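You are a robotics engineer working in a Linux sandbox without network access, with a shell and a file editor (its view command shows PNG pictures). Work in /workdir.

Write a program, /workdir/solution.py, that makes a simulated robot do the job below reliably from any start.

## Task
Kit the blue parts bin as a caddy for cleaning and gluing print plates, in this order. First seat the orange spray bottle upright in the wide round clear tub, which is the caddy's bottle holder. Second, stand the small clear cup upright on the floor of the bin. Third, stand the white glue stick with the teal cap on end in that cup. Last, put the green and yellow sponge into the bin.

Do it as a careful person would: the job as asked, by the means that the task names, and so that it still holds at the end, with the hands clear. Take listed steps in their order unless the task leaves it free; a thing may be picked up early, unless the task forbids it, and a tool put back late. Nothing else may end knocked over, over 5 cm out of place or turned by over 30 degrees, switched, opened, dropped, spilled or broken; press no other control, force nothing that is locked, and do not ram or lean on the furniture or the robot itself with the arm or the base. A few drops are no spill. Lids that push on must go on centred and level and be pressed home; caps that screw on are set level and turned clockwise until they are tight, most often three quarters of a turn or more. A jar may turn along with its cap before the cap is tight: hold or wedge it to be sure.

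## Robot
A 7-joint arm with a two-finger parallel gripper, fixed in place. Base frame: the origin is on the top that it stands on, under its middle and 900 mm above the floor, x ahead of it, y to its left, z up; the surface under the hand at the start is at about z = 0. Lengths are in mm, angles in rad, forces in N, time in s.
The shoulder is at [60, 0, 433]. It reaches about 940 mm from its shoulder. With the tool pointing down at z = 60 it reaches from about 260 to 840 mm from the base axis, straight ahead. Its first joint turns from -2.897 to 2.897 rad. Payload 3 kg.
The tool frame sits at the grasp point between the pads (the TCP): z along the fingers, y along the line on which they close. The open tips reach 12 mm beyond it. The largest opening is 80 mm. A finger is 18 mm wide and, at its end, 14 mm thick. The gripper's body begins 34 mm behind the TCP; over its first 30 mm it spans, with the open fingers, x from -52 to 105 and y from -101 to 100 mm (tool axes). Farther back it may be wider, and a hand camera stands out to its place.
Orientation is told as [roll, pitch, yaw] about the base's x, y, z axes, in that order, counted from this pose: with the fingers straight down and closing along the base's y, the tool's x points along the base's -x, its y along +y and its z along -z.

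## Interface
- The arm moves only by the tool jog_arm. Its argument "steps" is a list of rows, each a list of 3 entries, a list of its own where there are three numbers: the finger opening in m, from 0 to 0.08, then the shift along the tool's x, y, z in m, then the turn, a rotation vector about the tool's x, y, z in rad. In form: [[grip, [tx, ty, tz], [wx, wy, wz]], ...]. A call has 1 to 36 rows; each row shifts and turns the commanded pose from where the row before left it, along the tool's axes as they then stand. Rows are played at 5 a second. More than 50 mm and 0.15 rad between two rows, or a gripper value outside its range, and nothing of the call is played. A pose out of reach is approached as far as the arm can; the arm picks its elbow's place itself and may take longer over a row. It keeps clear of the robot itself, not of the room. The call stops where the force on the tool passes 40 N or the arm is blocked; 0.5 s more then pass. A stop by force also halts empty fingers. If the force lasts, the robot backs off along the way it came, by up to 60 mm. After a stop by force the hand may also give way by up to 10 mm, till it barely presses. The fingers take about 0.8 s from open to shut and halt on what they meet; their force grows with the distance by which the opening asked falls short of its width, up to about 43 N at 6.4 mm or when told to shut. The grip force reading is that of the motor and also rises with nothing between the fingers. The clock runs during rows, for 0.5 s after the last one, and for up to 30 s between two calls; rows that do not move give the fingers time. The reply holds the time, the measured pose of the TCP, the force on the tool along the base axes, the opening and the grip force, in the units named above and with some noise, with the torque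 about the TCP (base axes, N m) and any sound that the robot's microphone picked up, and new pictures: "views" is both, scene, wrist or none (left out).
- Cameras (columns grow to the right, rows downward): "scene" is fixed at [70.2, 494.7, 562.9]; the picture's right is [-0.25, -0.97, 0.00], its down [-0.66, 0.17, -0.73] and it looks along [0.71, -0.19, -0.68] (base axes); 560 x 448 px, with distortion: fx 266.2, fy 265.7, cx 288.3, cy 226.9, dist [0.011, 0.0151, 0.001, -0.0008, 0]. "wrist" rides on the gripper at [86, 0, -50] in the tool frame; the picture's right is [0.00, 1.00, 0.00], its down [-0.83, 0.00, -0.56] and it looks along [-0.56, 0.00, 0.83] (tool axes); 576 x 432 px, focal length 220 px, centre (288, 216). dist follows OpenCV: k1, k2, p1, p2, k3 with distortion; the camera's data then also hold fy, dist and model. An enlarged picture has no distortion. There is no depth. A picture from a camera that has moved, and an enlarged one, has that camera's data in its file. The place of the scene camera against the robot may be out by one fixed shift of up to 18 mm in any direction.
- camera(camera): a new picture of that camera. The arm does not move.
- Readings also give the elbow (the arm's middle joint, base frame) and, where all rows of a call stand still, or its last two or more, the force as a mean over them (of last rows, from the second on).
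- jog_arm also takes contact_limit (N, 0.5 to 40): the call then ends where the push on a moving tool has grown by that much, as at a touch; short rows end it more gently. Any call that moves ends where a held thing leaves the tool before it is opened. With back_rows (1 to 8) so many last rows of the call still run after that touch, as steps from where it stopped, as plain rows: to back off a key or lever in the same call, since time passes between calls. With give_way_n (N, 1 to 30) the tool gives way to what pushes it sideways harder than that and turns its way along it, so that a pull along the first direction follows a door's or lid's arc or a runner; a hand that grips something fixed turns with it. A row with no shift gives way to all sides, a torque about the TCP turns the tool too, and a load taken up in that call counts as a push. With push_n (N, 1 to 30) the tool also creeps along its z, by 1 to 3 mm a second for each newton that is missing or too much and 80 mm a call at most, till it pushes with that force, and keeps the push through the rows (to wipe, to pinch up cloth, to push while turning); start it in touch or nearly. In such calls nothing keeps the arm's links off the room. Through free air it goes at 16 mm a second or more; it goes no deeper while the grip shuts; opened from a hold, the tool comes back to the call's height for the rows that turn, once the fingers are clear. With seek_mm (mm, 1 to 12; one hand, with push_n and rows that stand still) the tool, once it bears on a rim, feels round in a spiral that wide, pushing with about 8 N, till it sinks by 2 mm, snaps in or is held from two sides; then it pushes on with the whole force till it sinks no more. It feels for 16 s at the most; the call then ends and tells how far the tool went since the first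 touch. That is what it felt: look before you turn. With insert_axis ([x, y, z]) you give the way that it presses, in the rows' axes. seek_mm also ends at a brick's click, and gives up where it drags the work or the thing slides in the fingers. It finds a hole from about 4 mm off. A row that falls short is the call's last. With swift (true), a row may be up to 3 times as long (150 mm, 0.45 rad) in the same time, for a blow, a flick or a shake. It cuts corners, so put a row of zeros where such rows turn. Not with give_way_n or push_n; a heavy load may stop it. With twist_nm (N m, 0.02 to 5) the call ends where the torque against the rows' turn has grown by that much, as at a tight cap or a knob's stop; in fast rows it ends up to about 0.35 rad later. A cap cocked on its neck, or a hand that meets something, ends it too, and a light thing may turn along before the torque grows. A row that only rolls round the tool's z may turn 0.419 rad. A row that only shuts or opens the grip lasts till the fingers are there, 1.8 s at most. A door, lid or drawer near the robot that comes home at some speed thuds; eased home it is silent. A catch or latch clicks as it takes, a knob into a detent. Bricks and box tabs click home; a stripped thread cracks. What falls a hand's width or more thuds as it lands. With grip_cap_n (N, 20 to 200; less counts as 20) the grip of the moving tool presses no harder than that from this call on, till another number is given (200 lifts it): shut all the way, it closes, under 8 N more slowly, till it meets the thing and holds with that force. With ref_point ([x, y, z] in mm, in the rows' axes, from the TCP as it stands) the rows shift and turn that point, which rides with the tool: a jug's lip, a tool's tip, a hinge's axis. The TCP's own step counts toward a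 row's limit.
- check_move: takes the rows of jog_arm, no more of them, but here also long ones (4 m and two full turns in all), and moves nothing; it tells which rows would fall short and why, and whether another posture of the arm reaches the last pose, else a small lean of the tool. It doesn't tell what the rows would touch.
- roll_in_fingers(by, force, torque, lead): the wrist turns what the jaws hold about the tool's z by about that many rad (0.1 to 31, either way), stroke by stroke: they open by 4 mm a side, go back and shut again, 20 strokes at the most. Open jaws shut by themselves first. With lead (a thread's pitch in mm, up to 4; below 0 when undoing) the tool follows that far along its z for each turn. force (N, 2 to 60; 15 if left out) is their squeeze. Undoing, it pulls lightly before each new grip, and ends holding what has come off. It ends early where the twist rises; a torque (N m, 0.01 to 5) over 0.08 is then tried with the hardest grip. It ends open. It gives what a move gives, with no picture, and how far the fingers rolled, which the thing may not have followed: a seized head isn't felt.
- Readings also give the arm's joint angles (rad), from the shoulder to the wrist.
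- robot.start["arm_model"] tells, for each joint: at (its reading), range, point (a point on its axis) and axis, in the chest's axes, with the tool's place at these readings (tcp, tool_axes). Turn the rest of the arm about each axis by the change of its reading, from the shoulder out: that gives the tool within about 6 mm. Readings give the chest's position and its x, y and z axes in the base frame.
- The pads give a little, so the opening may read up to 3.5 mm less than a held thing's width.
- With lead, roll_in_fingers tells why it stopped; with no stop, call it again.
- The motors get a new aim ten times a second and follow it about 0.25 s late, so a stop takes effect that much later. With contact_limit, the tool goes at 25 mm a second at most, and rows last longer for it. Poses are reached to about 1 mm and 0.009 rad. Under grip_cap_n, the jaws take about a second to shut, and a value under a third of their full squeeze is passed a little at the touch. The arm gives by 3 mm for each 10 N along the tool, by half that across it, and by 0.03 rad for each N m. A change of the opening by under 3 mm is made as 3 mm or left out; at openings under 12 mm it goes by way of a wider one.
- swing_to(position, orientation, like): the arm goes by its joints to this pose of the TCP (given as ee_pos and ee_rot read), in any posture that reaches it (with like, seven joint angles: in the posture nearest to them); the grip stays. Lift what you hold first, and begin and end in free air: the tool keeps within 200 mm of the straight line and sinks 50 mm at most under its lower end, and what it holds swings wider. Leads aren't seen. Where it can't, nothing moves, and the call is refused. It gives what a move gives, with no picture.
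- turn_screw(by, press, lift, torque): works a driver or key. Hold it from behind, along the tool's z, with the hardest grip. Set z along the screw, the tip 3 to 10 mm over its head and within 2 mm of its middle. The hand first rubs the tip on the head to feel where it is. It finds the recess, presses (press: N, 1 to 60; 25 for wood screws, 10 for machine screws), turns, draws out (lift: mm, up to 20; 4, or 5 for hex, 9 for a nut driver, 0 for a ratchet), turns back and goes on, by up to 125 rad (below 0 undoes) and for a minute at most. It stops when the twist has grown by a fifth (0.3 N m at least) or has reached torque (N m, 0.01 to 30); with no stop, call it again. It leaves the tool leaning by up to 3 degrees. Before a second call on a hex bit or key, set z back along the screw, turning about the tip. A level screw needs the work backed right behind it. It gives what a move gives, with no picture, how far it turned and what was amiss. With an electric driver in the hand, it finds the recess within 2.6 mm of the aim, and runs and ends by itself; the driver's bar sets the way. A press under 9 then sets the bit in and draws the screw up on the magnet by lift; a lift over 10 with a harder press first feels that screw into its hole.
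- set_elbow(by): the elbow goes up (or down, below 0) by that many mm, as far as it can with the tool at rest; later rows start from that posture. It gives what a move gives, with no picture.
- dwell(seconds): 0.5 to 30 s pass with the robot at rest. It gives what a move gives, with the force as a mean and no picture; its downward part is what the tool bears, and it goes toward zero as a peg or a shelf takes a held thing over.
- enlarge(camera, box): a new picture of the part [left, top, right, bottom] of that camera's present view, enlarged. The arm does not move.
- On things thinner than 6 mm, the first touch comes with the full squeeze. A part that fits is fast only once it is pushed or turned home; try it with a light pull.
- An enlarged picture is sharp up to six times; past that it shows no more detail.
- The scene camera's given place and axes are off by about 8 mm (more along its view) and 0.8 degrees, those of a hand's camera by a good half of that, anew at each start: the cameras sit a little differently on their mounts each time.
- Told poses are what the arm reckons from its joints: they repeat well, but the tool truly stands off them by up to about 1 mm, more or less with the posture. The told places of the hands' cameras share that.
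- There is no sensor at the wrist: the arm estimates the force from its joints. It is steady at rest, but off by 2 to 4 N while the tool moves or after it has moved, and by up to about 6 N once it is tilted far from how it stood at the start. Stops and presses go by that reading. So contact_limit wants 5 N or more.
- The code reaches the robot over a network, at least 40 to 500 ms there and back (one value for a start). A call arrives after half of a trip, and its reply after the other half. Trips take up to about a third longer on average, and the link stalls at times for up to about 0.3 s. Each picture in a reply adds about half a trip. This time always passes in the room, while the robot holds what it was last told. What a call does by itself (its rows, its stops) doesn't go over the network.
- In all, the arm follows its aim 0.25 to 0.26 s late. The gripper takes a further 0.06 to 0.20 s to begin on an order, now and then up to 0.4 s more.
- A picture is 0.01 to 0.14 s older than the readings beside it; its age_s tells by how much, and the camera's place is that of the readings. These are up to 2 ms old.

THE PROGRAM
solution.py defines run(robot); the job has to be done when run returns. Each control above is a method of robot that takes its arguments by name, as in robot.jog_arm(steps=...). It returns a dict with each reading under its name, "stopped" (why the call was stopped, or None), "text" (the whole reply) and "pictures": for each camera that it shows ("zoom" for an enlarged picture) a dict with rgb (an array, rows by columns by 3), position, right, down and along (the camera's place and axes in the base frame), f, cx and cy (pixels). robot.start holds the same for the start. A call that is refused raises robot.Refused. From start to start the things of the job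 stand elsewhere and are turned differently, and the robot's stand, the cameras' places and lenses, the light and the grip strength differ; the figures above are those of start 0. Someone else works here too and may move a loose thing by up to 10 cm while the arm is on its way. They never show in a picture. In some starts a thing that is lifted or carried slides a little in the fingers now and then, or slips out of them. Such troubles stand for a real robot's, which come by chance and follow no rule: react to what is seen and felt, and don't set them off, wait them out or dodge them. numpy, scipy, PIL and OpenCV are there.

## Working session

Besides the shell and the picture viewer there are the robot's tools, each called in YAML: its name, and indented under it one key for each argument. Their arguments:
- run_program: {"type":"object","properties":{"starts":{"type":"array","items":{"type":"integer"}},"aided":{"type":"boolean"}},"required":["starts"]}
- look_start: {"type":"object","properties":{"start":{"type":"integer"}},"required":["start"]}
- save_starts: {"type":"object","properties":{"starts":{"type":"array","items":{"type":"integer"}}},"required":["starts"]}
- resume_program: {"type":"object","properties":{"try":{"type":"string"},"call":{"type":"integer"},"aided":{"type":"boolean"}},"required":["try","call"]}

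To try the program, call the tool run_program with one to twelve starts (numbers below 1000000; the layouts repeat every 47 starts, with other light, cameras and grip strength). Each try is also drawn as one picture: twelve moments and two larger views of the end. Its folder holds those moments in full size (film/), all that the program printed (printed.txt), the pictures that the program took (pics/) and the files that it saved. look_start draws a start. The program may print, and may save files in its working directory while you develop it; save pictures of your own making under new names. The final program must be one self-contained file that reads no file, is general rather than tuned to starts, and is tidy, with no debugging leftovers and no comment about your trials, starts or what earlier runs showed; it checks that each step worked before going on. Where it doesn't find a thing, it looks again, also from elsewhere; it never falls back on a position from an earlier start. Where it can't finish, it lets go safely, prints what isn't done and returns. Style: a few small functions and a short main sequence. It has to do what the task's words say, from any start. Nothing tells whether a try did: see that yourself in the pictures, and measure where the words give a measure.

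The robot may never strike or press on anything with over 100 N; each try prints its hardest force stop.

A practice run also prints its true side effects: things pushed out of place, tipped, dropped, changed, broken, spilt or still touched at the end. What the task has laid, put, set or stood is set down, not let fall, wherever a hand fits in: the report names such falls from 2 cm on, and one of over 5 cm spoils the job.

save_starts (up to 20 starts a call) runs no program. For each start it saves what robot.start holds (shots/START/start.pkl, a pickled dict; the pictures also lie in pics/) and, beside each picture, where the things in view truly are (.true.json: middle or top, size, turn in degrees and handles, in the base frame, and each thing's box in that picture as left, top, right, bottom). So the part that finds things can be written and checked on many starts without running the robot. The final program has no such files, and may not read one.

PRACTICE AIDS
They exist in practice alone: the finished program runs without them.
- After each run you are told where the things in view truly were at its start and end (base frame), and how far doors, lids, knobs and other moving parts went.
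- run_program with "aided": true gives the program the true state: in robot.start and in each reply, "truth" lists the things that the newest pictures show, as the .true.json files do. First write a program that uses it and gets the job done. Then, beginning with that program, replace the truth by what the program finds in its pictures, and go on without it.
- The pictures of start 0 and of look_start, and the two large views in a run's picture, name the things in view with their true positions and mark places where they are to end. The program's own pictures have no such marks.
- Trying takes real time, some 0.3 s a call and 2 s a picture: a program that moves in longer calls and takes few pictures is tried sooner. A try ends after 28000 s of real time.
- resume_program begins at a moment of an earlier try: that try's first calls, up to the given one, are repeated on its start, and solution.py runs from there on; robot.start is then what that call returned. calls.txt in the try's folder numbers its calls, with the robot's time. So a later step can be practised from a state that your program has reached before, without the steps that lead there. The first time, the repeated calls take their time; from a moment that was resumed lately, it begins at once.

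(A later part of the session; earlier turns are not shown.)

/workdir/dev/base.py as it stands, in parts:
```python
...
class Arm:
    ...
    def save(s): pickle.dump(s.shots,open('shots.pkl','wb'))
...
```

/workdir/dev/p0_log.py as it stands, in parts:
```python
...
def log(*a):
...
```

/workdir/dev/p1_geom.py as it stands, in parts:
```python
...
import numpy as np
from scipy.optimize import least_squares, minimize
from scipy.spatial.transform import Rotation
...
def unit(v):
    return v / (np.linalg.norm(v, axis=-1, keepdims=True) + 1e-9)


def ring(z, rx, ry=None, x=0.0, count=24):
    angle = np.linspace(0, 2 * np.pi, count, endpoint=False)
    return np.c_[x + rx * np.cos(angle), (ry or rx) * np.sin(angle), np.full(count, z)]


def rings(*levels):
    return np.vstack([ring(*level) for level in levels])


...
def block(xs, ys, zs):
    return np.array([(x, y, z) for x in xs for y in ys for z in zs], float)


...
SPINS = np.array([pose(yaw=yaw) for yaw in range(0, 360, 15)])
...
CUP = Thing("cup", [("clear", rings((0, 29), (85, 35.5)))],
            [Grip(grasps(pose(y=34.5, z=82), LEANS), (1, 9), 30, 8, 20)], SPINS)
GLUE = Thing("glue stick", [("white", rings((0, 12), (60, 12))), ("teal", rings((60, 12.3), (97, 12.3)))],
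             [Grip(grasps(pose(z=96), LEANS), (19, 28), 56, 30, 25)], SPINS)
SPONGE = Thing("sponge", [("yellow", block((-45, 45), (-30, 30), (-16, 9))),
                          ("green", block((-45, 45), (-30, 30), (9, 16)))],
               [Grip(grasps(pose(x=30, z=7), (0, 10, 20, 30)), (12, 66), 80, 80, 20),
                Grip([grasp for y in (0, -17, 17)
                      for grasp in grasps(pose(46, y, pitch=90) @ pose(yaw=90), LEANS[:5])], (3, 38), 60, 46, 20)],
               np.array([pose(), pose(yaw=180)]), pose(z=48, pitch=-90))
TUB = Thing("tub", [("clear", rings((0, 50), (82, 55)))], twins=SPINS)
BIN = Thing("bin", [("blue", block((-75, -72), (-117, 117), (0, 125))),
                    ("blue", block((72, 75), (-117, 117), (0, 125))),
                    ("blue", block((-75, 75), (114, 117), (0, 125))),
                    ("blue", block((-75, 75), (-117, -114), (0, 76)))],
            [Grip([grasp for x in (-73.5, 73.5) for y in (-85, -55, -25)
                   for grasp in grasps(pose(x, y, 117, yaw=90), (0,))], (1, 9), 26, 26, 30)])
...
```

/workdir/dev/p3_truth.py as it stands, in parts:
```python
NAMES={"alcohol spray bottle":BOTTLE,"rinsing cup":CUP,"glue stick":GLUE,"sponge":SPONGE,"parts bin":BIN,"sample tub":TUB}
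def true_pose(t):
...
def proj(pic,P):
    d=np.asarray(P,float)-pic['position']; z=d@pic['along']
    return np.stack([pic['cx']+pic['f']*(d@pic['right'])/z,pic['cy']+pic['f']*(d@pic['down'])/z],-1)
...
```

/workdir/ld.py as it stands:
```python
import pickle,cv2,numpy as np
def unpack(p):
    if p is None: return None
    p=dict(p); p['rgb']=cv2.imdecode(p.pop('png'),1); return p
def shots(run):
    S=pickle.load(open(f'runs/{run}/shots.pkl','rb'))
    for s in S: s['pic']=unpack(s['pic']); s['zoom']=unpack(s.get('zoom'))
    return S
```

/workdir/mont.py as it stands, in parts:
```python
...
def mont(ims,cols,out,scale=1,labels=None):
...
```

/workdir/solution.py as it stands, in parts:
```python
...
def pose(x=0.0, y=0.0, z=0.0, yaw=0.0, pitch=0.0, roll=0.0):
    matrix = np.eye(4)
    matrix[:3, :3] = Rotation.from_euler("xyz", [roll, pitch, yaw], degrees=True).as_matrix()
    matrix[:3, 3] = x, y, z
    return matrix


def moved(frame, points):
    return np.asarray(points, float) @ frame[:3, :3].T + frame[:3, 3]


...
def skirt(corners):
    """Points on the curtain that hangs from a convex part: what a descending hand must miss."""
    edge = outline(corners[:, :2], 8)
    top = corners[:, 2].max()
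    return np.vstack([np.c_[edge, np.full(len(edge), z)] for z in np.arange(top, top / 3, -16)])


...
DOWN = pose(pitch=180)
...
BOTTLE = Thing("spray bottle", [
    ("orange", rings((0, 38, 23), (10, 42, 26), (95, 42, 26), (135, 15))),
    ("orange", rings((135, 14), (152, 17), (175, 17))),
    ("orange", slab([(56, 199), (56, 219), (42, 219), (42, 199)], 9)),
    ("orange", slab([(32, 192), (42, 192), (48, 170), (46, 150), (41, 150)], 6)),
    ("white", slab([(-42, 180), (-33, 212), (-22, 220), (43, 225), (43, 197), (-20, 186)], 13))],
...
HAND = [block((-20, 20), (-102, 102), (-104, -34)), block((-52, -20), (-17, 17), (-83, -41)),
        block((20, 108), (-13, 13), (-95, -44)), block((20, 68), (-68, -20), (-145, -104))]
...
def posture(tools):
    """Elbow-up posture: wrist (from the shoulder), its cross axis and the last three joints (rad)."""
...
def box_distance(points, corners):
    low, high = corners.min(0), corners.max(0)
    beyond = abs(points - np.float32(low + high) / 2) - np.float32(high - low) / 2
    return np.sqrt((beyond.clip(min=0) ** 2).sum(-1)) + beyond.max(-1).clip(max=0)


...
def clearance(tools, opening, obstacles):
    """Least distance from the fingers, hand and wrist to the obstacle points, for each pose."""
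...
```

View /workdir/v.png

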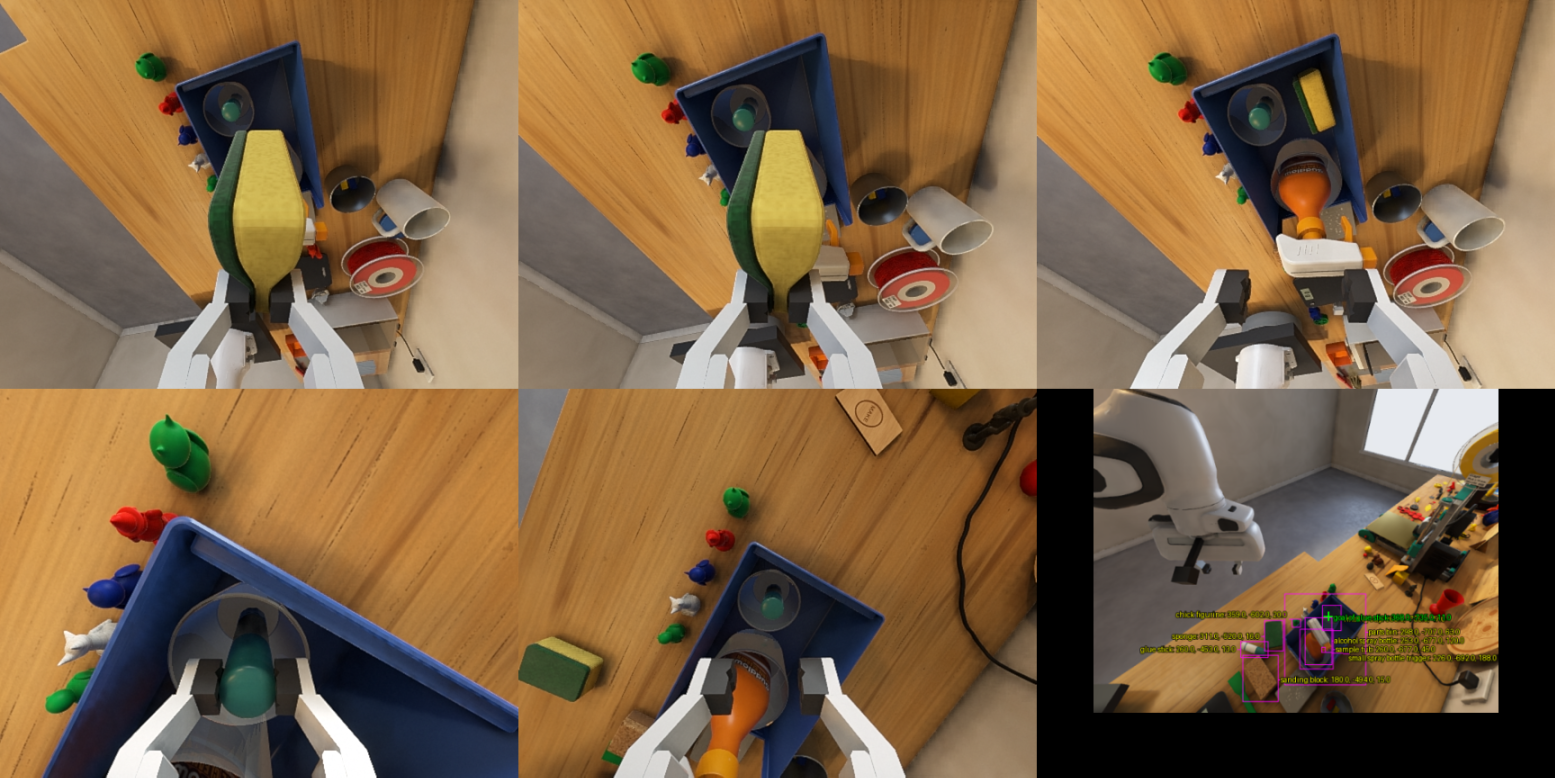

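```bash
cd /workdir && grep -E "^   jog (3[0-9]|[12][0-9]) |GRIP" runs/011_start14/log.txt | sed -E 's/ F=\[[^]]*\]//; s/ w=.*q=/ q=/; s/TEXT.*//' | cut -c1-170 | tail -22; grep -m1 "out of reach" runs/011_start14/log.txt | sed 's/.*TEXT//' | cut -c1-700; grep -c "out of reach" runs/011_*/log.txt; sed -n 104p runs/011_start38/log.txt
python3 - <<'EOF'
from solution import *
tool=pose(716.1,-277.4,106.3,*np.degrees([-2.616,0.456,0.0]))@DOWN
B=pose(593.9,-296.8,8,-105)
for c,corners in BOTTLE.parts:
    pts=skirt(moved(B,corners)); loc=moved(np.linalg.inv(tool),pts)
    d=[box_distance(loc,h).min().round(1) for h in HAND]; g=np.maximum(np.hypot(loc[:,0],loc[:,1])-45,abs(loc[:,2]+195)-92)
    print(c,d,g.min().round(1),loc[g.argmin()].round(),clearance(tool[None],30,pts))
print(posture(tool[None]))
import pickle; print(pickle.load(open('shots/38/start.pkl','rb'))['arm_model'])
EOF
```

```text
   jog 36 {} t=107.2 p=[687.3, -272.1, 344.0] r=[-0.004, 0.002, 2.22] q=[-0.64, 0.51, 0.28, 1.6, -0.15, 1.05, -2.54]
   jog 11 {'contact_limit': 10} t=116.6 p=[694.0, -292.8, 120.9] r=[0.0, -0.002, 2.362] q=[-0.62, 0.92, 0.22, 1.53, -0.26, 0.73, -2.65]
   jog 36 {} t=134.5 p=[295.8, 20.3, 281.5] r=[0.005, 0.426, 0.309] q=[-0.17, -0.48, 0.34, 2.92, 0.08, 1.1, -0.26]
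   jog 10 {} t=137.1 p=[266.7, 25.5, 187.4] r=[0.006, 0.454, 0.183] q=[-0.21, -0.16, 0.38, 3.01, 0.08, 0.74, -0.1]
GRIP glue stick 23.7
   jog 36 {} t=154.1 p=[608.5, -134.9, 355.7] r=[-0.003, 0.454, -1.79] q=[-0.55, 0.18, 0.2, 2.06, 0.49, 1.03, 1.15]
   jog 19 {} t=158.5 p=[718.8, -274.6, 264.6] r=[0.0, 0.449, -2.615] q=[-0.53, 0.6, 0.11, 1.73, 0.54, 0.63, 1.75]
   jog 11 {'contact_limit': 10} t=165.3 p=[717.0, -277.6, 139.8] r=[-0.003, 0.454, -2.621] q=[-0.58, 0.85, 0.17, 1.66, 0.6, 0.46, 1.63]
   jog 36 {} t=187.8 p=[648.7, -211.7, 279.7] r=[0.007, 0.244, -1.037] q=[-0.59, 0.52, 0.23, 1.73, 0.05, 1.1, 0.64]
   jog 36 {} t=195.6 p=[492.5, -102.7, 279.8] r=[0.0, -0.187, 2.218] q=[-0.85, 0.01, 0.59, 2.46, 0.14, 0.82, -2.59]
   jog 36 {} t=203.4 p=[429.3, -70.9, 136.0] r=[-0.002, -0.344, -2.808] q=[-0.79, 0.39, 0.57, 2.53, -0.63, 0.69, -3.13]
GRIP sponge 25.3
   jog 36 {} t=223.9 p=[496.1, -52.5, 282.8] r=[0.0, 0.246, 2.462] q=[-1.02, -0.2, 0.96, 2.73, 0.05, 0.33, -2.56]
   jog 36 {} t=231.7 p=[604.6, -5.5, 282.1] r=[-0.002, 1.22, 0.784] q=[-2.18, -1.27, 1.99, 1.4, 0.13, 1.87, -1.06]
   jog 11 {'contact_limit': 10} t=239.5 p=[604.5, -5.8, 112.7] r=[-0.002, 1.228, 0.784] q=[-2.31, -1.53, 2.15, 1.19, 0.28, 1.81, -0.9]
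   jog 36 {} t=262.1 p=[588.8, 0.5, 281.0] r=[-0.008, 0.11, 2.211] q=[-2.1, -0.27, 2.13, 2.34, 0.25, 0.6, -2.36]
   jog 12 {} t=265.1 p=[587.4, 0.8, 184.5] r=[-0.004, -0.004, 2.356] q=[-2.38, -0.51, 2.42, 2.26, 0.64, 0.58, -2.8]
GRIP sponge 9.3
   jog 34 {} t=282.5 p=[676.5, -299.0, 350.8] r=[0.003, -0.002, 2.845] q=[-2.87, -0.72, 2.2, 1.56, 0.61, 1.18, -3.63] 
   jog 21 {'contact_limit': 10} t=285.5 p=[675.6, -299.7, 325.8] r=[0.016, 0.002, 2.836] q=[-2.87, -0.74, 2.21, 1.59, 0.63, 1.13, -3.64] 
   jog 36 {'contact_limit': 8} t=287.2 p=[675.5, -298.4, 310.2] r=[0.022, -0.002, 2.836] q=[-2.87, -0.77, 2.22, 1.6, 0.64, 1.11, -3.64] 
   jog 20 {'contact_limit': 8} t=288.8 p=[674.9, -298.1, 294.8] r=[0.026, 0.005, 2.827] q=[-2.86, -0.78, 2.23, 1.62, 0.66, 1.07, -3.64] 
 out of reach, approached as far as the arm can: row 28 (row 28: joint 1, 7 at its end (1 is at the shoulder); short by 11.0 mm and 0.017 rad)
runs/011_start10/log.txt:0
runs/011_start14/log.txt:8
runs/011_start21/log.txt:0
runs/011_start22/log.txt:0
runs/011_start24/log.txt:0
runs/011_start27/log.txt:0
runs/011_start30/log.txt:1
runs/011_start35/log.txt:0
runs/011_start38/log.txt:0
runs/011_start42/log.txt:0
runs/011_start45/log.txt:0
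runs/011_start6/log.txt:0
   jog 9 {'contact_limit': 8} t=181.8 p=[716.1, -277.4, 106.3] r=[0.0, 0.456, -2.616] F=[-1.3, -0.7, 0.2] w=23.9 ff=23.1 q=[0.14, 1.12, -0.74, 1.55, 1.52, 0.91, 1.28]
orange [np.float64(36.3), np.float64(20.6), np.float64(85.4), np.float64(84.2)] 29.3 [-68. -30. -74.] [20.6477356]
orange [np.float64(35.7), np.float64(26.4), np.float64(82.1), np.float64(74.7)] 22.1 [ -57.  -36. -113.] [22.13423157]
orange [np.float64(75.2), np.float64(55.8), np.float64(115.1), np.float64(95.4)] 27.0 [ -72.   -9. -170.] [27.01248169]
orange [np.float64(70.5), np.float64(51.0), np.float64(110.1), np.float64(99.0)] 35.9 [ -79.  -18. -143.] [35.89602661]
white [np.float64(14.0), np.float64(29.6), np.float64(74.0), np.float64(33.0)] 8.2 [ -37.  -38. -159.] [7.27415457]
(array([[ 540.59502402, -243.23714914, -136.74079356]]), array([[0.82524375, 0.35667141, 0.4379021 ]]), array([[0.84480293, 0.49886027, 1.46508381]]))
{'at': [0.51243, -0.35744, 0.02531, 2.41292, 0.00995, 1.08525, 0.53233], 'range': [[-2.86234, 2.86234], [-1.72788, 1.72788], [-2.86234, 2.86234], [0.10472, 3.03687], [-2.86234, 2.86234], [-0.57596, 3.12414], [-3.64774, 2.07694]], 'point': [[60.0, 0.0, 0.0], [60.0, 0.0, 0.0], [-36.4, -54.2, 296.1], [29.9, -14.5, 324.9], [355.6, 177.9, 219.0], [355.6, 177.9, 219.0], [431.5, 222.5, 112.1]], 'axis': [[0.0, 0.0, 1.0], [-0.4904, 0.8715, 0.0], [-0.305, -0.1716, 0.9368], [-0.5108, 0.8596, -0.0088], [0.7628, 0.4485, -0.4659], [-0.5069, 0.862, -0.0001], [0.0009, 0.0004, -1.0]], 'slides': [False, False, False, False, False, False, False], 'tcp': [431.6, 222.6, 12.1], 'tool_axes': [[-1.0, 0.0008, -0.0009], [0.0008, 1.0, 0.0004], [0.0009, 0.0004, -1.0]]}
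```

```bash
cd /workdir
cat > col.py <<'EOF'
from ld import *; from solution import *
import glob
def mask(pic,P,shrink=3):
    m=np.zeros(pic['rgb'].shape[:2],np.uint8); cv2.fillConvexPoly(m,cv2.convexHull(np.int32(proj(pic,P).round())),1)
    return cv2.erode(m,np.ones((2*shrink+1,)*2))>0
def ch(px):
    px=px.astype(float)+4; return np.log(px[:,0]/px[:,1]),np.log(px[:,2]/px[:,1]),px.max(1)
def q(px):
    if len(px)<20: return ' '*30
    a,b,v=ch(px); P=lambda x:np.percentile(x,[15,50,85])
    return '%5.2f%5.2f%5.2f'%tuple(P(a))+'|%5.2f%5.2f%5.2f'%tuple(P(b))+'|%3d'%np.median(v)
rows={}
for d in sorted(glob.glob('runs/011*')):
    S=shots(d[5:])
    for s in S:
        T={NAMES[n]:true_pose(t) for n,t in s['truth'].items()}
        def add(k,pic,m): rows.setdefault(k,{}).setdefault(d[14:],pic['rgb'][m])
        if s['tag']=='sweep':
            add('wood',s['pic'],mask(s['pic'],moved(T[BIN],block((-290,-200),(-300,-100),(0,))))); 
            add('finger',s['pic'],np.pad(np.ones((12,12),bool),((385,35),(120,444))))
        if s['tag']=='bin': add('blue',s['zoom'],mask(s['zoom'],moved(T[BIN],block((-70,70),(20,110),(125,)))))
        if s['tag']=='hover glue stick':
            z=s['zoom']; cap=mask(z,moved(T[GLUE],GLUE.parts[1][1]),14); add('teal',z,cap)
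            add('gluewhite',z,mask(z,moved(T[GLUE],GLUE.parts[0][1]),12)&~mask(z,moved(T[GLUE],GLUE.parts[1][1]),0))
        if s['tag']=='hover sponge' and T[SPONGE][2,3]<20: add('green',s['zoom'],mask(s['zoom'],moved(T[SPONGE],block((-40,40),(-25,25),(16,))),8))
        if s['tag']=='hover sponge' and T[SPONGE][2,3]>40: add('yellow',s['zoom'],mask(s['zoom'],moved(T[SPONGE],block((45,),(-25,25),(-4,4))),2))
        if s['tag']=='sweep':
            p=s['pic']; add('orange',p,mask(p,moved(T[BOTTLE],rings((95,30,18),(120,15))),2)&~mask(p,moved(T[BOTTLE],BOTTLE.parts[4][1]),0))
        if s['tag']=='hover spray bottle': add('headwhite',s['zoom'],mask(s['zoom'],moved(T[BOTTLE],block((-15,35),(-7,7),(221,))),3))
for k,v in rows.items():
    print(k); L=[f'{n:>3} '+q(px) for n,px in v.items()]
    for i in range(0,len(L),3): print('  ','   '.join(L[i:i+3]))
EOF
python3 col.py
```

```text
wood
    10  0.34 0.35 0.38|-0.77-0.74-0.71|188    14 -0.43 0.37 0.39|-0.76-0.72-0.65|187    21  0.36 0.37 0.39|-0.68-0.66-0.63|159
    22  0.33 0.36 0.38|-0.73-0.69-0.65|190    24  0.33 0.36 0.38|-0.70-0.66-0.62|149    27  0.34 0.36 0.38|-0.71-0.67-0.60|219
    30  0.34 0.36 0.39|-0.73-0.68-0.62|213    35  0.31 0.34 0.37|-0.76-0.71-0.67|211    38 -0.50 0.36 0.43|-0.80-0.71-0.66|122
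    42  0.31 0.32 0.34|-0.61-0.59-0.56|196    45  0.39 0.41 0.42|-0.76-0.73-0.70|172     6  0.33 0.34 0.38|-0.65-0.62-0.59|180
finger
    10 -0.01 0.01 0.01|-0.09-0.08-0.07|154    14  0.00 0.01 0.01|-0.01 0.00 0.00|169    21  0.03 0.04 0.05|-0.05-0.05-0.04|183
    22  0.01 0.04 0.11|-0.14-0.03-0.01|190    24  0.01 0.02 0.03|-0.01 0.01 0.02|128    27  0.04 0.11 0.12|-0.19-0.18-0.03|249
    30  0.06 0.07 0.11|-0.11-0.07-0.06|154    35  0.11 0.12 0.13|-0.14-0.13-0.12|110    38 -0.01 0.07 0.12|-0.17-0.10-0.01|167
    42  0.04 0.05 0.05|-0.06-0.05-0.04|173    45  0.06 0.11 0.15|-0.09-0.05-0.03|134     6  0.04 0.06 0.11|-0.14-0.06-0.03|200
orange
    10  0.58 0.67 0.78|-1.81-1.40-1.12|175    14                                   21  0.89 0.91 0.92|-1.20-1.13-1.06|133
    22  0.40 0.72 0.90|-2.28-1.41-0.67|185    24  0.87 0.91 0.94|-1.90-1.63-1.41|118    27  0.72 0.87 0.93|-1.93-1.65-1.29|172
    30                                   35  0.86 0.87 0.89|-1.98-1.75-1.50|208    38                               
    42  0.74 0.77 0.82|-1.10-0.90-0.79|181    45                                    6                               
blue
    10 -0.52-0.41-0.30| 0.39 0.51 0.63| 60    14 -0.46-0.37-0.30| 0.46 0.53 0.67| 56    21 -0.47-0.39-0.25| 0.46 0.57 0.64| 56
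    22 -0.51-0.39-0.28| 0.46 0.56 0.68| 62    24 -0.53-0.39-0.27| 0.47 0.60 0.75| 55    27 -0.41-0.31-0.23| 0.44 0.52 0.64| 65
    30 -0.38-0.30-0.18| 0.37 0.51 0.64| 67    35 -0.42-0.34-0.28| 0.37 0.48 0.59| 74    38 -0.46-0.36-0.28| 0.46 0.53 0.63| 62
    42 -0.50-0.40-0.26| 0.49 0.61 0.68| 77    45 -0.41-0.30-0.22| 0.41 0.50 0.66| 54     6 -0.46-0.37-0.26| 0.47 0.57 0.65| 58
headwhite
    10  0.05 0.06 0.07|-0.18-0.16-0.15|207    14  0.11 0.13 0.14|-0.24-0.22-0.19|208    21  0.07 0.09 0.10|-0.14-0.12-0.10|184
    22  0.05 0.08 0.11|-0.20-0.16-0.12|240    24  0.08 0.10 0.11|-0.14-0.12-0.10|154    27  0.08 0.09 0.11|-0.16-0.14-0.12|242
    30  0.10 0.11 0.12|-0.17-0.16-0.14|203    35  0.13 0.15 0.16|-0.34-0.30-0.23|172    38  0.04 0.06 0.07|-0.13-0.11-0.08|256
    42  0.05 0.07 0.08|-0.11-0.09-0.06|212    45  0.11 0.13 0.18|-0.30-0.25-0.23|240     6  0.10 0.10 0.11|-0.18-0.16-0.15|227
teal
    14 -0.73-0.55 0.02|-0.34-0.16-0.12|128    22 -0.72-0.60 0.17|-0.41-0.10 0.00|140    24 -0.73-0.65-0.15|-0.28-0.15-0.09| 85
    27 -0.66-0.53-0.33|-0.24-0.18-0.14|121    30 -0.64-0.55-0.08|-0.23-0.18-0.11|141    35 -0.77-0.69-0.23|-0.27-0.17-0.15|121
    38 -0.64-0.19 0.32|-0.68-0.22-0.14|164    42 -0.74-0.55-0.23|-0.21-0.09-0.03|112    45 -0.66-0.39-0.12|-0.31-0.18-0.14| 90
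gluewhite
    14  0.17 0.21 0.28|-0.45-0.31-0.26|195    22  0.00 0.06 0.31|-0.58-0.08-0.02|199    24  0.14 0.18 0.21|-0.33-0.29-0.25|140
    27  0.09 0.12 0.15|-0.26-0.20-0.13|239    30 -0.39 0.08 0.16|-0.23-0.13-0.09|183    35  0.03 0.12 0.17|-0.31-0.24-0.21|182
    38  0.16 0.18 0.37|-0.71-0.33-0.29|222    42  0.02 0.14 0.28|-0.52-0.21-0.04|180    45  0.06 0.22 0.28|-0.37-0.30-0.13|124
green
    14 -0.38-0.30-0.23|-0.54-0.50-0.47| 89    22 -0.43-0.36-0.29|-0.61-0.55-0.50| 91    27 -0.39-0.30-0.24|-0.59-0.56-0.52| 93
    30 -0.40-0.34-0.28|-0.60-0.55-0.47| 83    35 -0.50-0.41-0.32|-0.68-0.62-0.58| 71    38 -0.43-0.35-0.29|-0.63-0.58-0.54|116
    42 -0.53-0.46-0.40|-0.51-0.46-0.41| 95    45 -0.33-0.26-0.19|-0.60-0.55-0.49|103
yellow
    14  0.21 0.22 0.22|-0.95-0.93-0.90|206    22  0.14 0.16 0.17|-0.92-0.89-0.82|225    27  0.17 0.18 0.19|-0.90-0.87-0.84|240
    30  0.15 0.16 0.19|-0.88-0.82-0.75|246    35  0.13 0.15 0.20|-0.91-0.88-0.82|228    38  0.14 0.15 0.16|-0.86-0.83-0.81|211
    42  0.03 0.10 0.11|-0.70-0.67-0.31|233    45  0.23 0.23 0.24|-0.97-0.93-0.90|214
```

```bash
cd /workdir && python3 - <<'EOF'
from ld import *; from solution import *; from mont import mont
import glob
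ims=[]
for d in ['011_start10','011_start21','011_start38','011_start24','011_start45']:
    S=shots(d); row=[];row2=[]
    for s in S[:6]:
        p=s['pic']; C=true_pose(s['truth']['rinsing cup']); u,v=proj(p,C[:3,3]+[0,0,42]).astype(int)
        im=cv2.copyMakeBorder(p['rgb'],60,60,60,60,0); u=np.clip(u,0,575); v=np.clip(v,0,431); c=im[v+10:v+110,u+10:u+110]
        f=c.astype(np.float32)+4; b=np.log(f[...,2]/f[...,0]); g=cv2.applyColorMap(np.uint8(((b+1.2)/0.7).clip(0,1)*255),cv2.COLORMAP_TURBO)
        row+= [cv2.resize(np.hstack([c[...,::-1],g]),None,fx=1.5,fy=1.5,interpolation=cv2.INTER_NEAREST)]
    ims+=row
mont(ims,6,'v.png')
EOF
```

```text
(no output)
```

View /workdir/v.png

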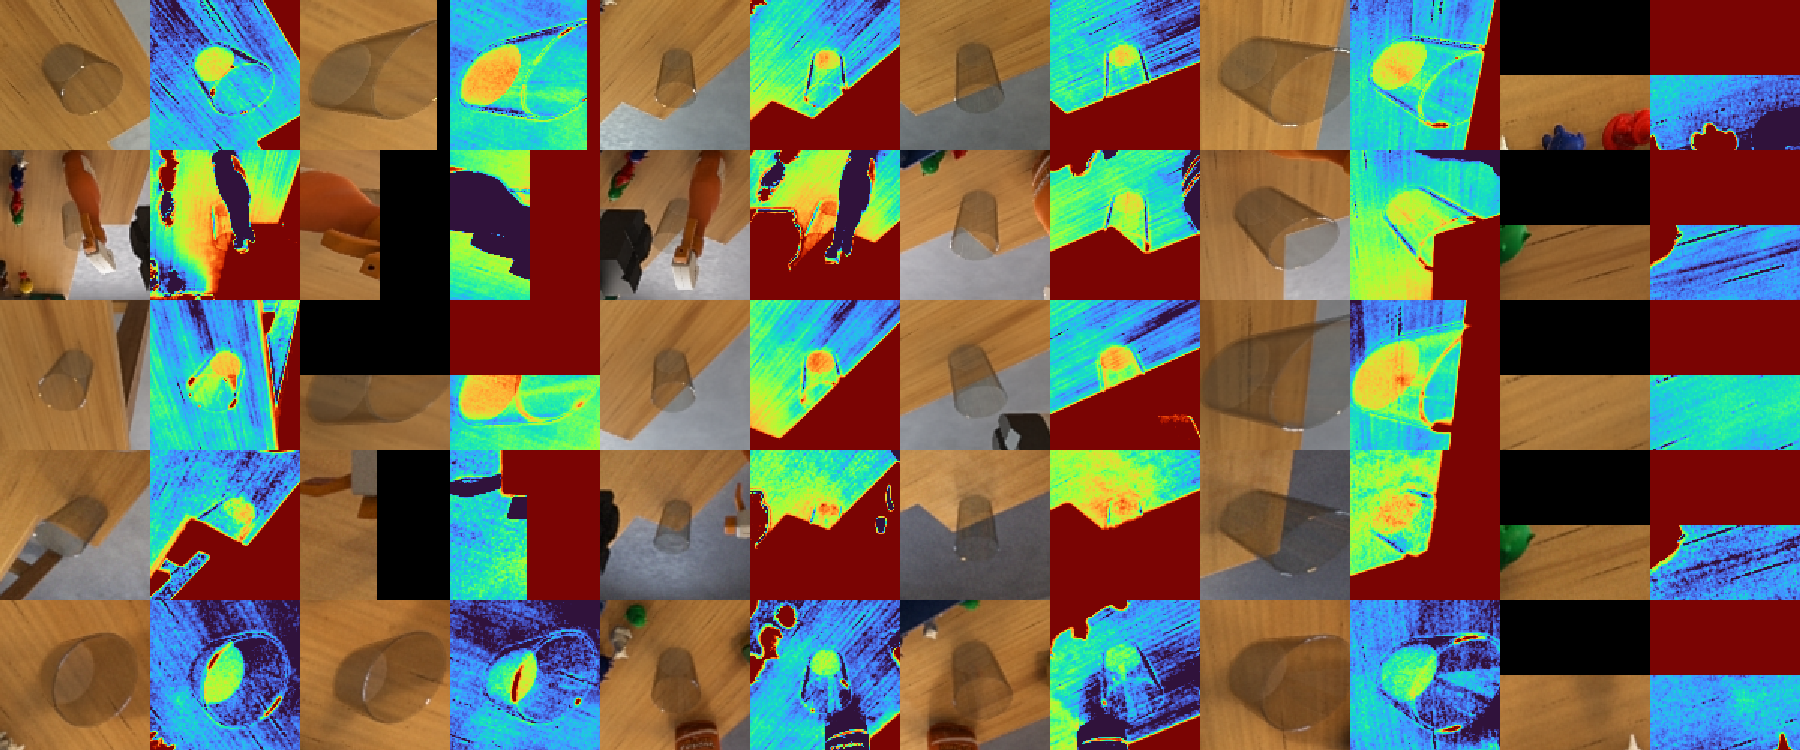

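```bash
cd /workdir && cat > cal.py <<'EOF'
from ld import *; from solution import *; from mont import mont
import glob,time,sys
def camT(p):
    T=np.eye(4); T[:3]=np.c_[p['right'],p['down'],p['along'],p['position']]; return T
def prj(p,M,P):
    q=moved(np.linalg.inv(camT(p)@M),P); return np.float32(q[...,:2]/np.maximum(q[...,2:],1)*p['f']+[p['cx'],p['cy']])
def wood(p):
    f=np.log(cv2.GaussianBlur(p['rgb'].astype(np.float32),(0,0),0.7)+4); a=f[...,0]-f[...,1]; b=f[...,2]-f[...,1]
    return (np.hypot((a-.36)/.11,(b+.69)/.28)<1)&(f[...,0]>3.8),f[...,1]
def M(x): return pose(*x[:3],*(x[3:]/6))
def calibrate(pics,centre,verbose=False):
    g=np.arange(-450,450,3.); P=np.stack([*np.meshgrid(g+centre[0],g+centre[1]),np.zeros((len(g),)*2)],-1)
    W=[wood(p) for p in pics]
    def ortho(p,img,x): return cv2.remap(np.float32(img),prj(p,M(x),P),None,cv2.INTER_LINEAR)
    x=np.zeros(6)
    for blur in (2.5,1.2,0.6):
        valid=np.array([cv2.erode(ortho(p,w,x),np.ones((7,7)))>0.99 for p,(w,_) in zip(pics,W)])
        valid&=valid.sum(0)>1
        def res(x):
            G=[]
            for p,(w,l),v in zip(pics,W,valid):
                o=ortho(p,l,x); v=np.float32(v); sm=lambda s:cv2.GaussianBlur(o*v,(0,0),s)/(cv2.GaussianBlur(v,(0,0),s)+1e-6)
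                G.append((sm(blur)-sm(2*blur))*v)
            G=np.array(G); return (G-G.sum(0)/np.maximum(valid.sum(0),1))[valid]
        for it in range(4):
            r=res(x); J=np.stack([(res(x+d)-res(x-d))/1.0 for d in 0.5*np.eye(6)],1); w=1/(1+(r/(3*np.median(abs(r))))**2)
            x=x-np.linalg.solve(J.T@(J*w[:,None]),J.T@(r*w))
            if verbose: print(blur,x.round(2),np.median(abs(r)).round(5))
    return x
if __name__=='__main__':
  for d in sorted(glob.glob('runs/011*'))[:int(sys.argv[1])]:
    S=shots(d[5:]); t=time.time(); c=true_pose(S[0]['truth']['parts bin'])[:2,3]*0.8
    x=calibrate([s['pic'] for s in S[:6]],c,len(sys.argv)>2); x2=calibrate([s['pic'] for s in S[1:6:2]],c)
    print(d,x.round(2),x2.round(2),round(time.time()-t,1))
EOF
python3 cal.py 2 v
```

```text
2.5 [ 0.14 -0.62 -0.83  0.15 -0.18 -0.65] 0.00225
2.5 [ 0.34 -0.85 -1.5   0.23 -0.35 -0.98] 0.00215
2.5 [ 0.56 -0.9  -2.01  0.28 -0.5  -1.14] 0.00209
2.5 [ 0.7  -0.92 -2.36  0.3  -0.6  -1.23] 0.00207
1.2 [ 1.15 -0.77 -2.44  0.32 -0.8  -1.2 ] 0.00201
1.2 [ 1.41 -0.7  -2.48  0.34 -0.92 -1.19] 0.00198
1.2 [ 1.56 -0.68 -2.5   0.35 -0.99 -1.18] 0.00196
1.2 [ 1.64 -0.68 -2.51  0.36 -1.03 -1.19] 0.00196
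0.6 [ 1.72 -0.65 -2.5   0.36 -1.07 -1.17] 0.00203
0.6 [ 1.77 -0.63 -2.49  0.37 -1.1  -1.16] 0.00202
0.6 [ 1.8  -0.63 -2.49  0.37 -1.11 -1.15] 0.00202
0.6 [ 1.82 -0.62 -2.48  0.38 -1.12 -1.15] 0.00202
runs/011_start10 [ 1.82 -0.62 -2.48  0.38 -1.12 -1.15] [ 2.36 -1.05 -2.76 -0.12 -1.4  -1.61] 6.0
2.5 [-0.03 -0.58 -0.54  0.46  0.04  1.17] 0.00428
2.5 [ 0.44 -1.79 -0.99  0.46 -0.06  1.26] 0.00356
2.5 [ 0.72 -2.44 -1.44  0.29 -0.04  1.3 ] 0.00322
2.5 [ 1.06 -2.79 -1.75  0.08 -0.05  1.33] 0.00309
1.2 [ 0.42 -2.69 -1.53  0.25  0.55  1.62] 0.00216
1.2 [ 0.1  -2.74 -1.35  0.33  0.91  1.73] 0.00204
1.2 [-0.01 -2.77 -1.21  0.35  1.11  1.81] 0.00197
1.2 [-0.01 -2.82 -1.11  0.35  1.2   1.84] 0.00193
0.6 [ 0.03 -2.76 -0.99  0.38  1.25  1.94] 0.00171
0.6 [ 0.06 -2.76 -0.9   0.4   1.28  1.99] 0.00169
0.6 [ 0.08 -2.76 -0.84  0.42  1.31  2.02] 0.00168
0.6 [ 0.09 -2.78 -0.79  0.43  1.33  2.03] 0.00168
runs/011_start14 [ 0.09 -2.78 -0.79  0.43  1.33  2.03] [-0.05 -2.68  0.04 -0.    1.37  2.08] 6.1
```

```bash
cd /workdir && python3 - <<'EOF'
import pickle,glob
print({tuple(sorted(pickle.load(open(f,'rb'))['pictures']['wrist'].keys())) for f in glob.glob('shots/*/start.pkl')})
print(sorted({(p['f'],p['rgb'].shape) for p in [pickle.load(open(f,'rb'))['pictures']['wrist'] for f in glob.glob('shots/*/start.pkl')]}))
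EOF
cat > dev/p3_fit.py <<'EOF'
# ---------------------------------------------------------------- seeing

# log(red / green), log(blue / green); the last two only keep other things out of the rest
COLOURS = {"wood": (0.36, -0.69), "orange": (0.76, -1.25), "blue": (-0.38, 0.54), "white": (0.07, -0.14),
           "teal": (-0.58, -0.14), "green": (-0.33, -0.54), "yellow": (0.14, -0.9),
           "red": (1.4, 0.0), "bright green": (-1.15, -0.8)}
COMPASS = np.float32(ring(0, 1, count=32)[:, :2].T)


def chromaticity(rgb):
    logs = np.log(cv2.GaussianBlur(np.float32(rgb), (0, 0), 0.6) + 4)
    return logs, logs[..., [0, 2]] - logs[..., 1:2]


def colour_cast(pictures):
    """How far the bench's wood lies off its usual colour under this light and camera."""
    offsets = np.vstack([chromaticity(picture["rgb"])[1].reshape(-1, 2) for picture in pictures]) - COLOURS["wood"]
    return np.median(offsets[(abs(offsets) < (0.15, 0.3)).all(1)], axis=0)


class View:
    """A picture of the hand's camera, as one map for each colour."""

    def __init__(self, picture, cast, mount):
        self.told = np.eye(4)
        self.told[:3] = np.c_[picture["right"], picture["down"], picture["along"], picture["position"]]
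        self.mount = mount
        self.focus, self.centre = picture["f"], np.float32([picture["cx"] - 0.5, picture["cy"] - 0.5])
        logs, chroma = chromaticity(picture["rgb"])
        self.size = np.array(logs.shape[1::-1])
        offsets = np.float32([chroma - cast - colour for colour in COLOURS.values()])
        likeness = np.exp(-np.linalg.norm(offsets, axis=-1) / 0.04) + 1e-20
        self.maps = dict(zip(COLOURS, likeness / likeness.sum(0)))
        self.maps["white"] *= ((logs[..., 1] - 4.0) / 0.5).clip(0, 1)
        self.maps["green"] *= (logs[..., 1] - 2.4).clip(0, 1)
        self.maps["bare"] = np.float32((np.linalg.norm(offsets[0] / (0.11, 0.26), axis=-1) < 1) & (logs[..., 0] > 3.8))
        self.maps["grain"] = logs[..., 1]
        self.maps["clear"] = -abs(logs[..., 0] - 4.1) - abs(logs[..., 2] - logs[..., 0])   # it dulls what is behind

    def project(self, points):
        """Pixels and depths of points; those behind the camera land outside the picture."""
        local = np.float32(moved(np.linalg.inv(self.told @ self.mount), points))
        depth = local[..., 2:].clip(min=5)
        return local[..., :2] / depth * self.focus + self.centre + 1e4 * (depth == 5), depth

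    def shows(self, pixels):
        return ((pixels > 0) & (pixels < self.size - 1)).all(-1)

    def read(self, name, pixels):
        rows, columns = pixels[..., 1], pixels[..., 0]
        return map_coordinates(self.maps[name], [rows, columns], order=1, mode="nearest")


def silhouettes(pixels, count):
    """Points, outward normals and spacing along the convex outline of each set of pixels."""
    corners = np.take_along_axis(pixels, (pixels @ COMPASS).argmax(1)[..., None], 1)
    sides = np.roll(corners, -1, 1) - corners
    lengths = np.linalg.norm(sides, axis=2)
    ends = lengths.cumsum(1)
    at = (np.arange(count) + 0.5) / count * ends[:, -1:]
    side = np.arange(len(pixels))[:, None], (at[..., None] > ends[:, None]).sum(2)
    along = unit(sides[side])
    points = corners[side] + along * (at - ends[side] + lengths[side])[..., None]
    return points, along[..., ::-1] * (1, -1), ends[:, -1:] / count


def fit_score(views, thing, poses, reach, count=60):
    """For each pose, the share of the thing's outlines along which its colour ends, give or take `reach`."""
    found, expected = np.zeros(len(poses)), np.zeros(len(poses))
    for view in views:
        for colour, corners in thing.parts:
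            pixels, depth = view.project(corners @ poses[:, :3, :3].transpose(0, 2, 1) + poses[:, None, :3, 3])
            scale = view.focus / depth.mean(1)
            points, normals, spacing = silhouettes(pixels, count)
            offsets = np.array([0.35, 1])[:, None, None, None] * normals * (reach * scale[..., None] + 0.5)
            step = view.read(colour, points - offsets) - view.read(colour, points + offsets)
            if colour == "clear":
                step = np.tanh(step / 0.1) * np.exp(-(step / 1.3) ** 2)
            weight = spacing / scale * view.shows(points)
            found += (step.mean(0) * weight).sum(1)
            expected += weight.sum(1) + 0.1 * (spacing / scale * count)[:, 0] * (depth.min(1)[:, 0] > 5)
    return found / (expected + 1)


def refine(views, thing, place, reaches=(8, 3, 1.2), held=False):
    """Climb to the best fit by sliding and turning a standing thing, or by shifting a held one."""
    arm = np.ptp(thing.corners[:, :2]) / 2
    for reach in reaches:
        for stride in (reach / 2, reach / 5):
            changes = stride * block((0, -1, 1), (0, -1, 1), (0, -1, 1))
            shifts = np.array([pose(*change) if held else pose(*change[:2], yaw=57 * change[2] / arm)
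                               for change in changes])
            for _ in range(8):
                middle = pose(*place[:3, 3])
                trials = middle @ shifts @ np.linalg.inv(middle) @ place
                scores = fit_score(views, thing, trials, reach)
                if scores.max() < scores[0] + 1e-4:
                    break
                place = trials[scores.argmax()]
    return place, fit_score(views, thing, place[None], 2.5)[0]


def cue(view, colour, points):
    """How much each point looks like that colour; for clear things, how much duller than around it."""
    pixels = view.project(points)[0]
    value = view.read(colour, pixels)
    if colour == "clear":
        around = [view.read(colour, view.project(points + offset)[0]) for offset in ring(0, 62, count=8)]
        step = value - np.median(around, axis=0)
        value = np.tanh(step / 0.2) * np.exp(-(step / 1.3) ** 2)
    return np.where(view.shows(pixels), value, 0.3)


def search(views, thing, rests, middle, span):
    """The best fit, and its score, among the ways of resting anywhere within `span` of `middle`."""
    line_up = np.arange(-span, span + 1, 7)
    cells = block(middle[0] + line_up, middle[1] + line_up, (0,))
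    colour, corners = thing.parts[0]
    fits = []
    for rest in rests:
        heart = moved(rest, corners).mean(0)
        cues = np.mean([cue(view, colour, cells + (0, 0, heart[2])) for view in views], axis=0)
        likely = cells[np.argsort(-cues)[:max(min((cues > 0.35).sum(), 500), 20)]]
        spins = SPINS[:1] if len(thing.twins) > 2 and rest[2, 2] > 0.9 else SPINS
        poses = np.tile(spins @ pose(*-heart[:2]) @ rest, (len(likely), 1, 1))
        poses[:, :3, 3] += likely.repeat(len(spins), axis=0)
        scores = fit_score(views, thing, poses, 9, 20)
        for _ in range(3):
            best = poses[scores.argmax()]
            fits.append(refine(views, thing, best, (8, 3)))
            scores[(abs(poses - best)[:, :3] < (0.5, 0.5, 0.5, 30)).all((1, 2))] = -1
    fits.sort(key=lambda fit: -fit[1])
    log("      search", thing.name, [(f[0][:3, 3].round().tolist(), round(f[1], 2)) for f in fits[:4]])
    return fits[0]


def calibrate(views, middle):
    """The camera's true seat on the hand: that with which all views agree on the bench's grain."""
    line_up = np.arange(-450, 450, 3)
    bench = block(middle[0] + line_up, middle[1] + line_up, (0,)).reshape(len(line_up), -1, 3)

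    def plan_views(name, seat):
        for view in views:
            view.mount = pose(*seat[:3], *seat[3:] / 6)
        return np.array([cv2.remap(view.maps[name], view.project(bench)[0], None, cv2.INTER_LINEAR) for view in views])

    def mismatch(seat):
        def smooth(image, mask, width):
            return cv2.GaussianBlur(image * mask, (0, 0), width) / (cv2.GaussianBlur(mask, (0, 0), width) + 1e-6)
        grain = masks * [smooth(image, mask, blur) - smooth(image, mask, 2 * blur)
                         for image, mask in zip(plan_views("grain", seat), masks)]
        return (grain - grain.sum(0) / masks.sum(0).clip(min=1))[masks > 0]

    seat = np.zeros(6)
    for blur in (2.5, 1.2, 0.7):
        masks = np.float32([cv2.erode(bare, np.ones((7, 7))) > 0.99 for bare in plan_views("bare", seat)])
        masks *= masks.sum(0) > 1
        for _ in range(5):
            error = mismatch(seat)
            slopes = np.array([mismatch(seat + nudge) - mismatch(seat - nudge) for nudge in np.eye(6) / 2])
            weighted = slopes / (1 + (error / (3 * np.median(abs(error)))) ** 2)
            seat -= 1.4 * np.linalg.solve(weighted @ slopes.T + 1e-4 * np.eye(6), weighted @ error)
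    log("mount", seat.round(2))
    return pose(*seat[:3], *seat[3:] / 6)


EOF
sed -i 's/^from scipy.optimize import least_squares, minimize/from scipy.ndimage import map_coordinates/' dev/p1_geom.py
cat > sv.py <<'EOF'
# offline harness
from ld import *; from mont import mont
import glob,time,sys,os
exec(''.join(open(f'dev/{n}.py').read() for n in ('p1_geom','p0_log','p2_plan','p3_fit')))
exec(open('dev/p3_truth.py').read().split('def pack')[0])
def log(*a): 
    if os.environ.get('V'): print(*a)
def load(run,n=6):
    S=shots(run); cast=colour_cast([s['pic'] for s in S[:n]]); f=f'runs/{run}/mount.npy'
    for s in S: s['T']={NAMES[k]:true_pose(t) for k,t in s['truth'].items()}
    if not os.path.exists(f): np.save(f,calibrate([View(s['pic'],cast,pose()) for s in S[:n]],S[0]['T'][BIN][:2,3]*0.8))
    M=np.load(f); return S,lambda p:View(p,cast,M)
def draw(pic,view,thing,place,k=1,im=None,col=(0,255,255)):
    if im is None: im=cv2.resize(pic['rgb'][...,::-1],None,fx=k,fy=k,interpolation=cv2.INTER_CUBIC)
    for c,corners in thing.parts:
        px=(view.project(moved(place,corners))[0]+.5)*k-.5
        cv2.polylines(im,[cv2.convexHull(np.int32(px*16))],True,col,1,cv2.LINE_AA,4)
    return im
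def err(place,true):
    d=place[:3,3]-true[:3,3]; yaw=np.degrees(np.arctan2(*(place[:3,:3]@true[:3,:3].T)[1::-1,0])); return np.r_[d,yaw]
RUNS=[d[5:] for d in sorted(glob.glob('runs/011*'))]
EOF
cat > t1.py <<'EOF'
from sv import *
for r in RUNS: t=time.time(); S,V=load(r); print(r,round(time.time()-t),end=' ')
S,V=load('011_start22'); ims=[]
for s in S:
    if s['tag']=='bin':
        v=V(s['zoom']); im=draw(s['zoom'],v,BIN,s['T'][BIN],1.15); ims.append(draw(s['zoom'],v,TUB,s['T'][TUB],1.15,im))
for s in S:
    for th in (BOTTLE,CUP,GLUE,SPONGE):
        if s['tag']=='hover '+th.name: ims.append(draw(s['zoom'],V(s['zoom']),th,s['T'][th],1.15))
s=[s for s in S if s['tag']=='end bin'][0]; ims.append(draw(s['zoom'],V(s['zoom']),BOTTLE,s['T'][BOTTLE],1.15))
mont(ims,3,'v.png')
EOF
python3 t1.py
```

```text
{('age_s', 'along', 'cx', 'cy', 'down', 'f', 'position', 'rgb', 'right')}
[(220.4, (432, 576, 3))]Traceback (most recent call last):
  File "/workdir/t1.py", line 2, in <module>
    for r in RUNS: t=time.time(); S,V=load(r); print(r,round(time.time()-t),end=' ')
                                      ~~~~^^^
  File "/workdir/sv.py", line 11, in load
    if not os.path.exists(f): np.save(f,calibrate([View(s['pic'],cast,pose()) for s in S[:n]],S[0]['T'][BIN][:2,3]*0.8))
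                                        ~~~~~~~~~^^^^^^^^^^^^^^^^^^^^^^^^^^^^^^^^^^^^^^^^^^^^^^^^^^^^^^^^^^^^^^^^^^^^^^
  File "<string>", line 507, in calibrate
  File "<string>", line 496, in plan_views
cv2.error: OpenCV(4.12.0) /io/opencv/modules/imgproc/src/imgwarp.cpp:1821: error: (-215:Assertion failed) ((map1.type() == CV_32FC2 || map1.type() == CV_16SC2) && map2.empty()) || (map1.type() == CV_32FC1 && map2.type() == CV_32FC1) in function 'remap'
```

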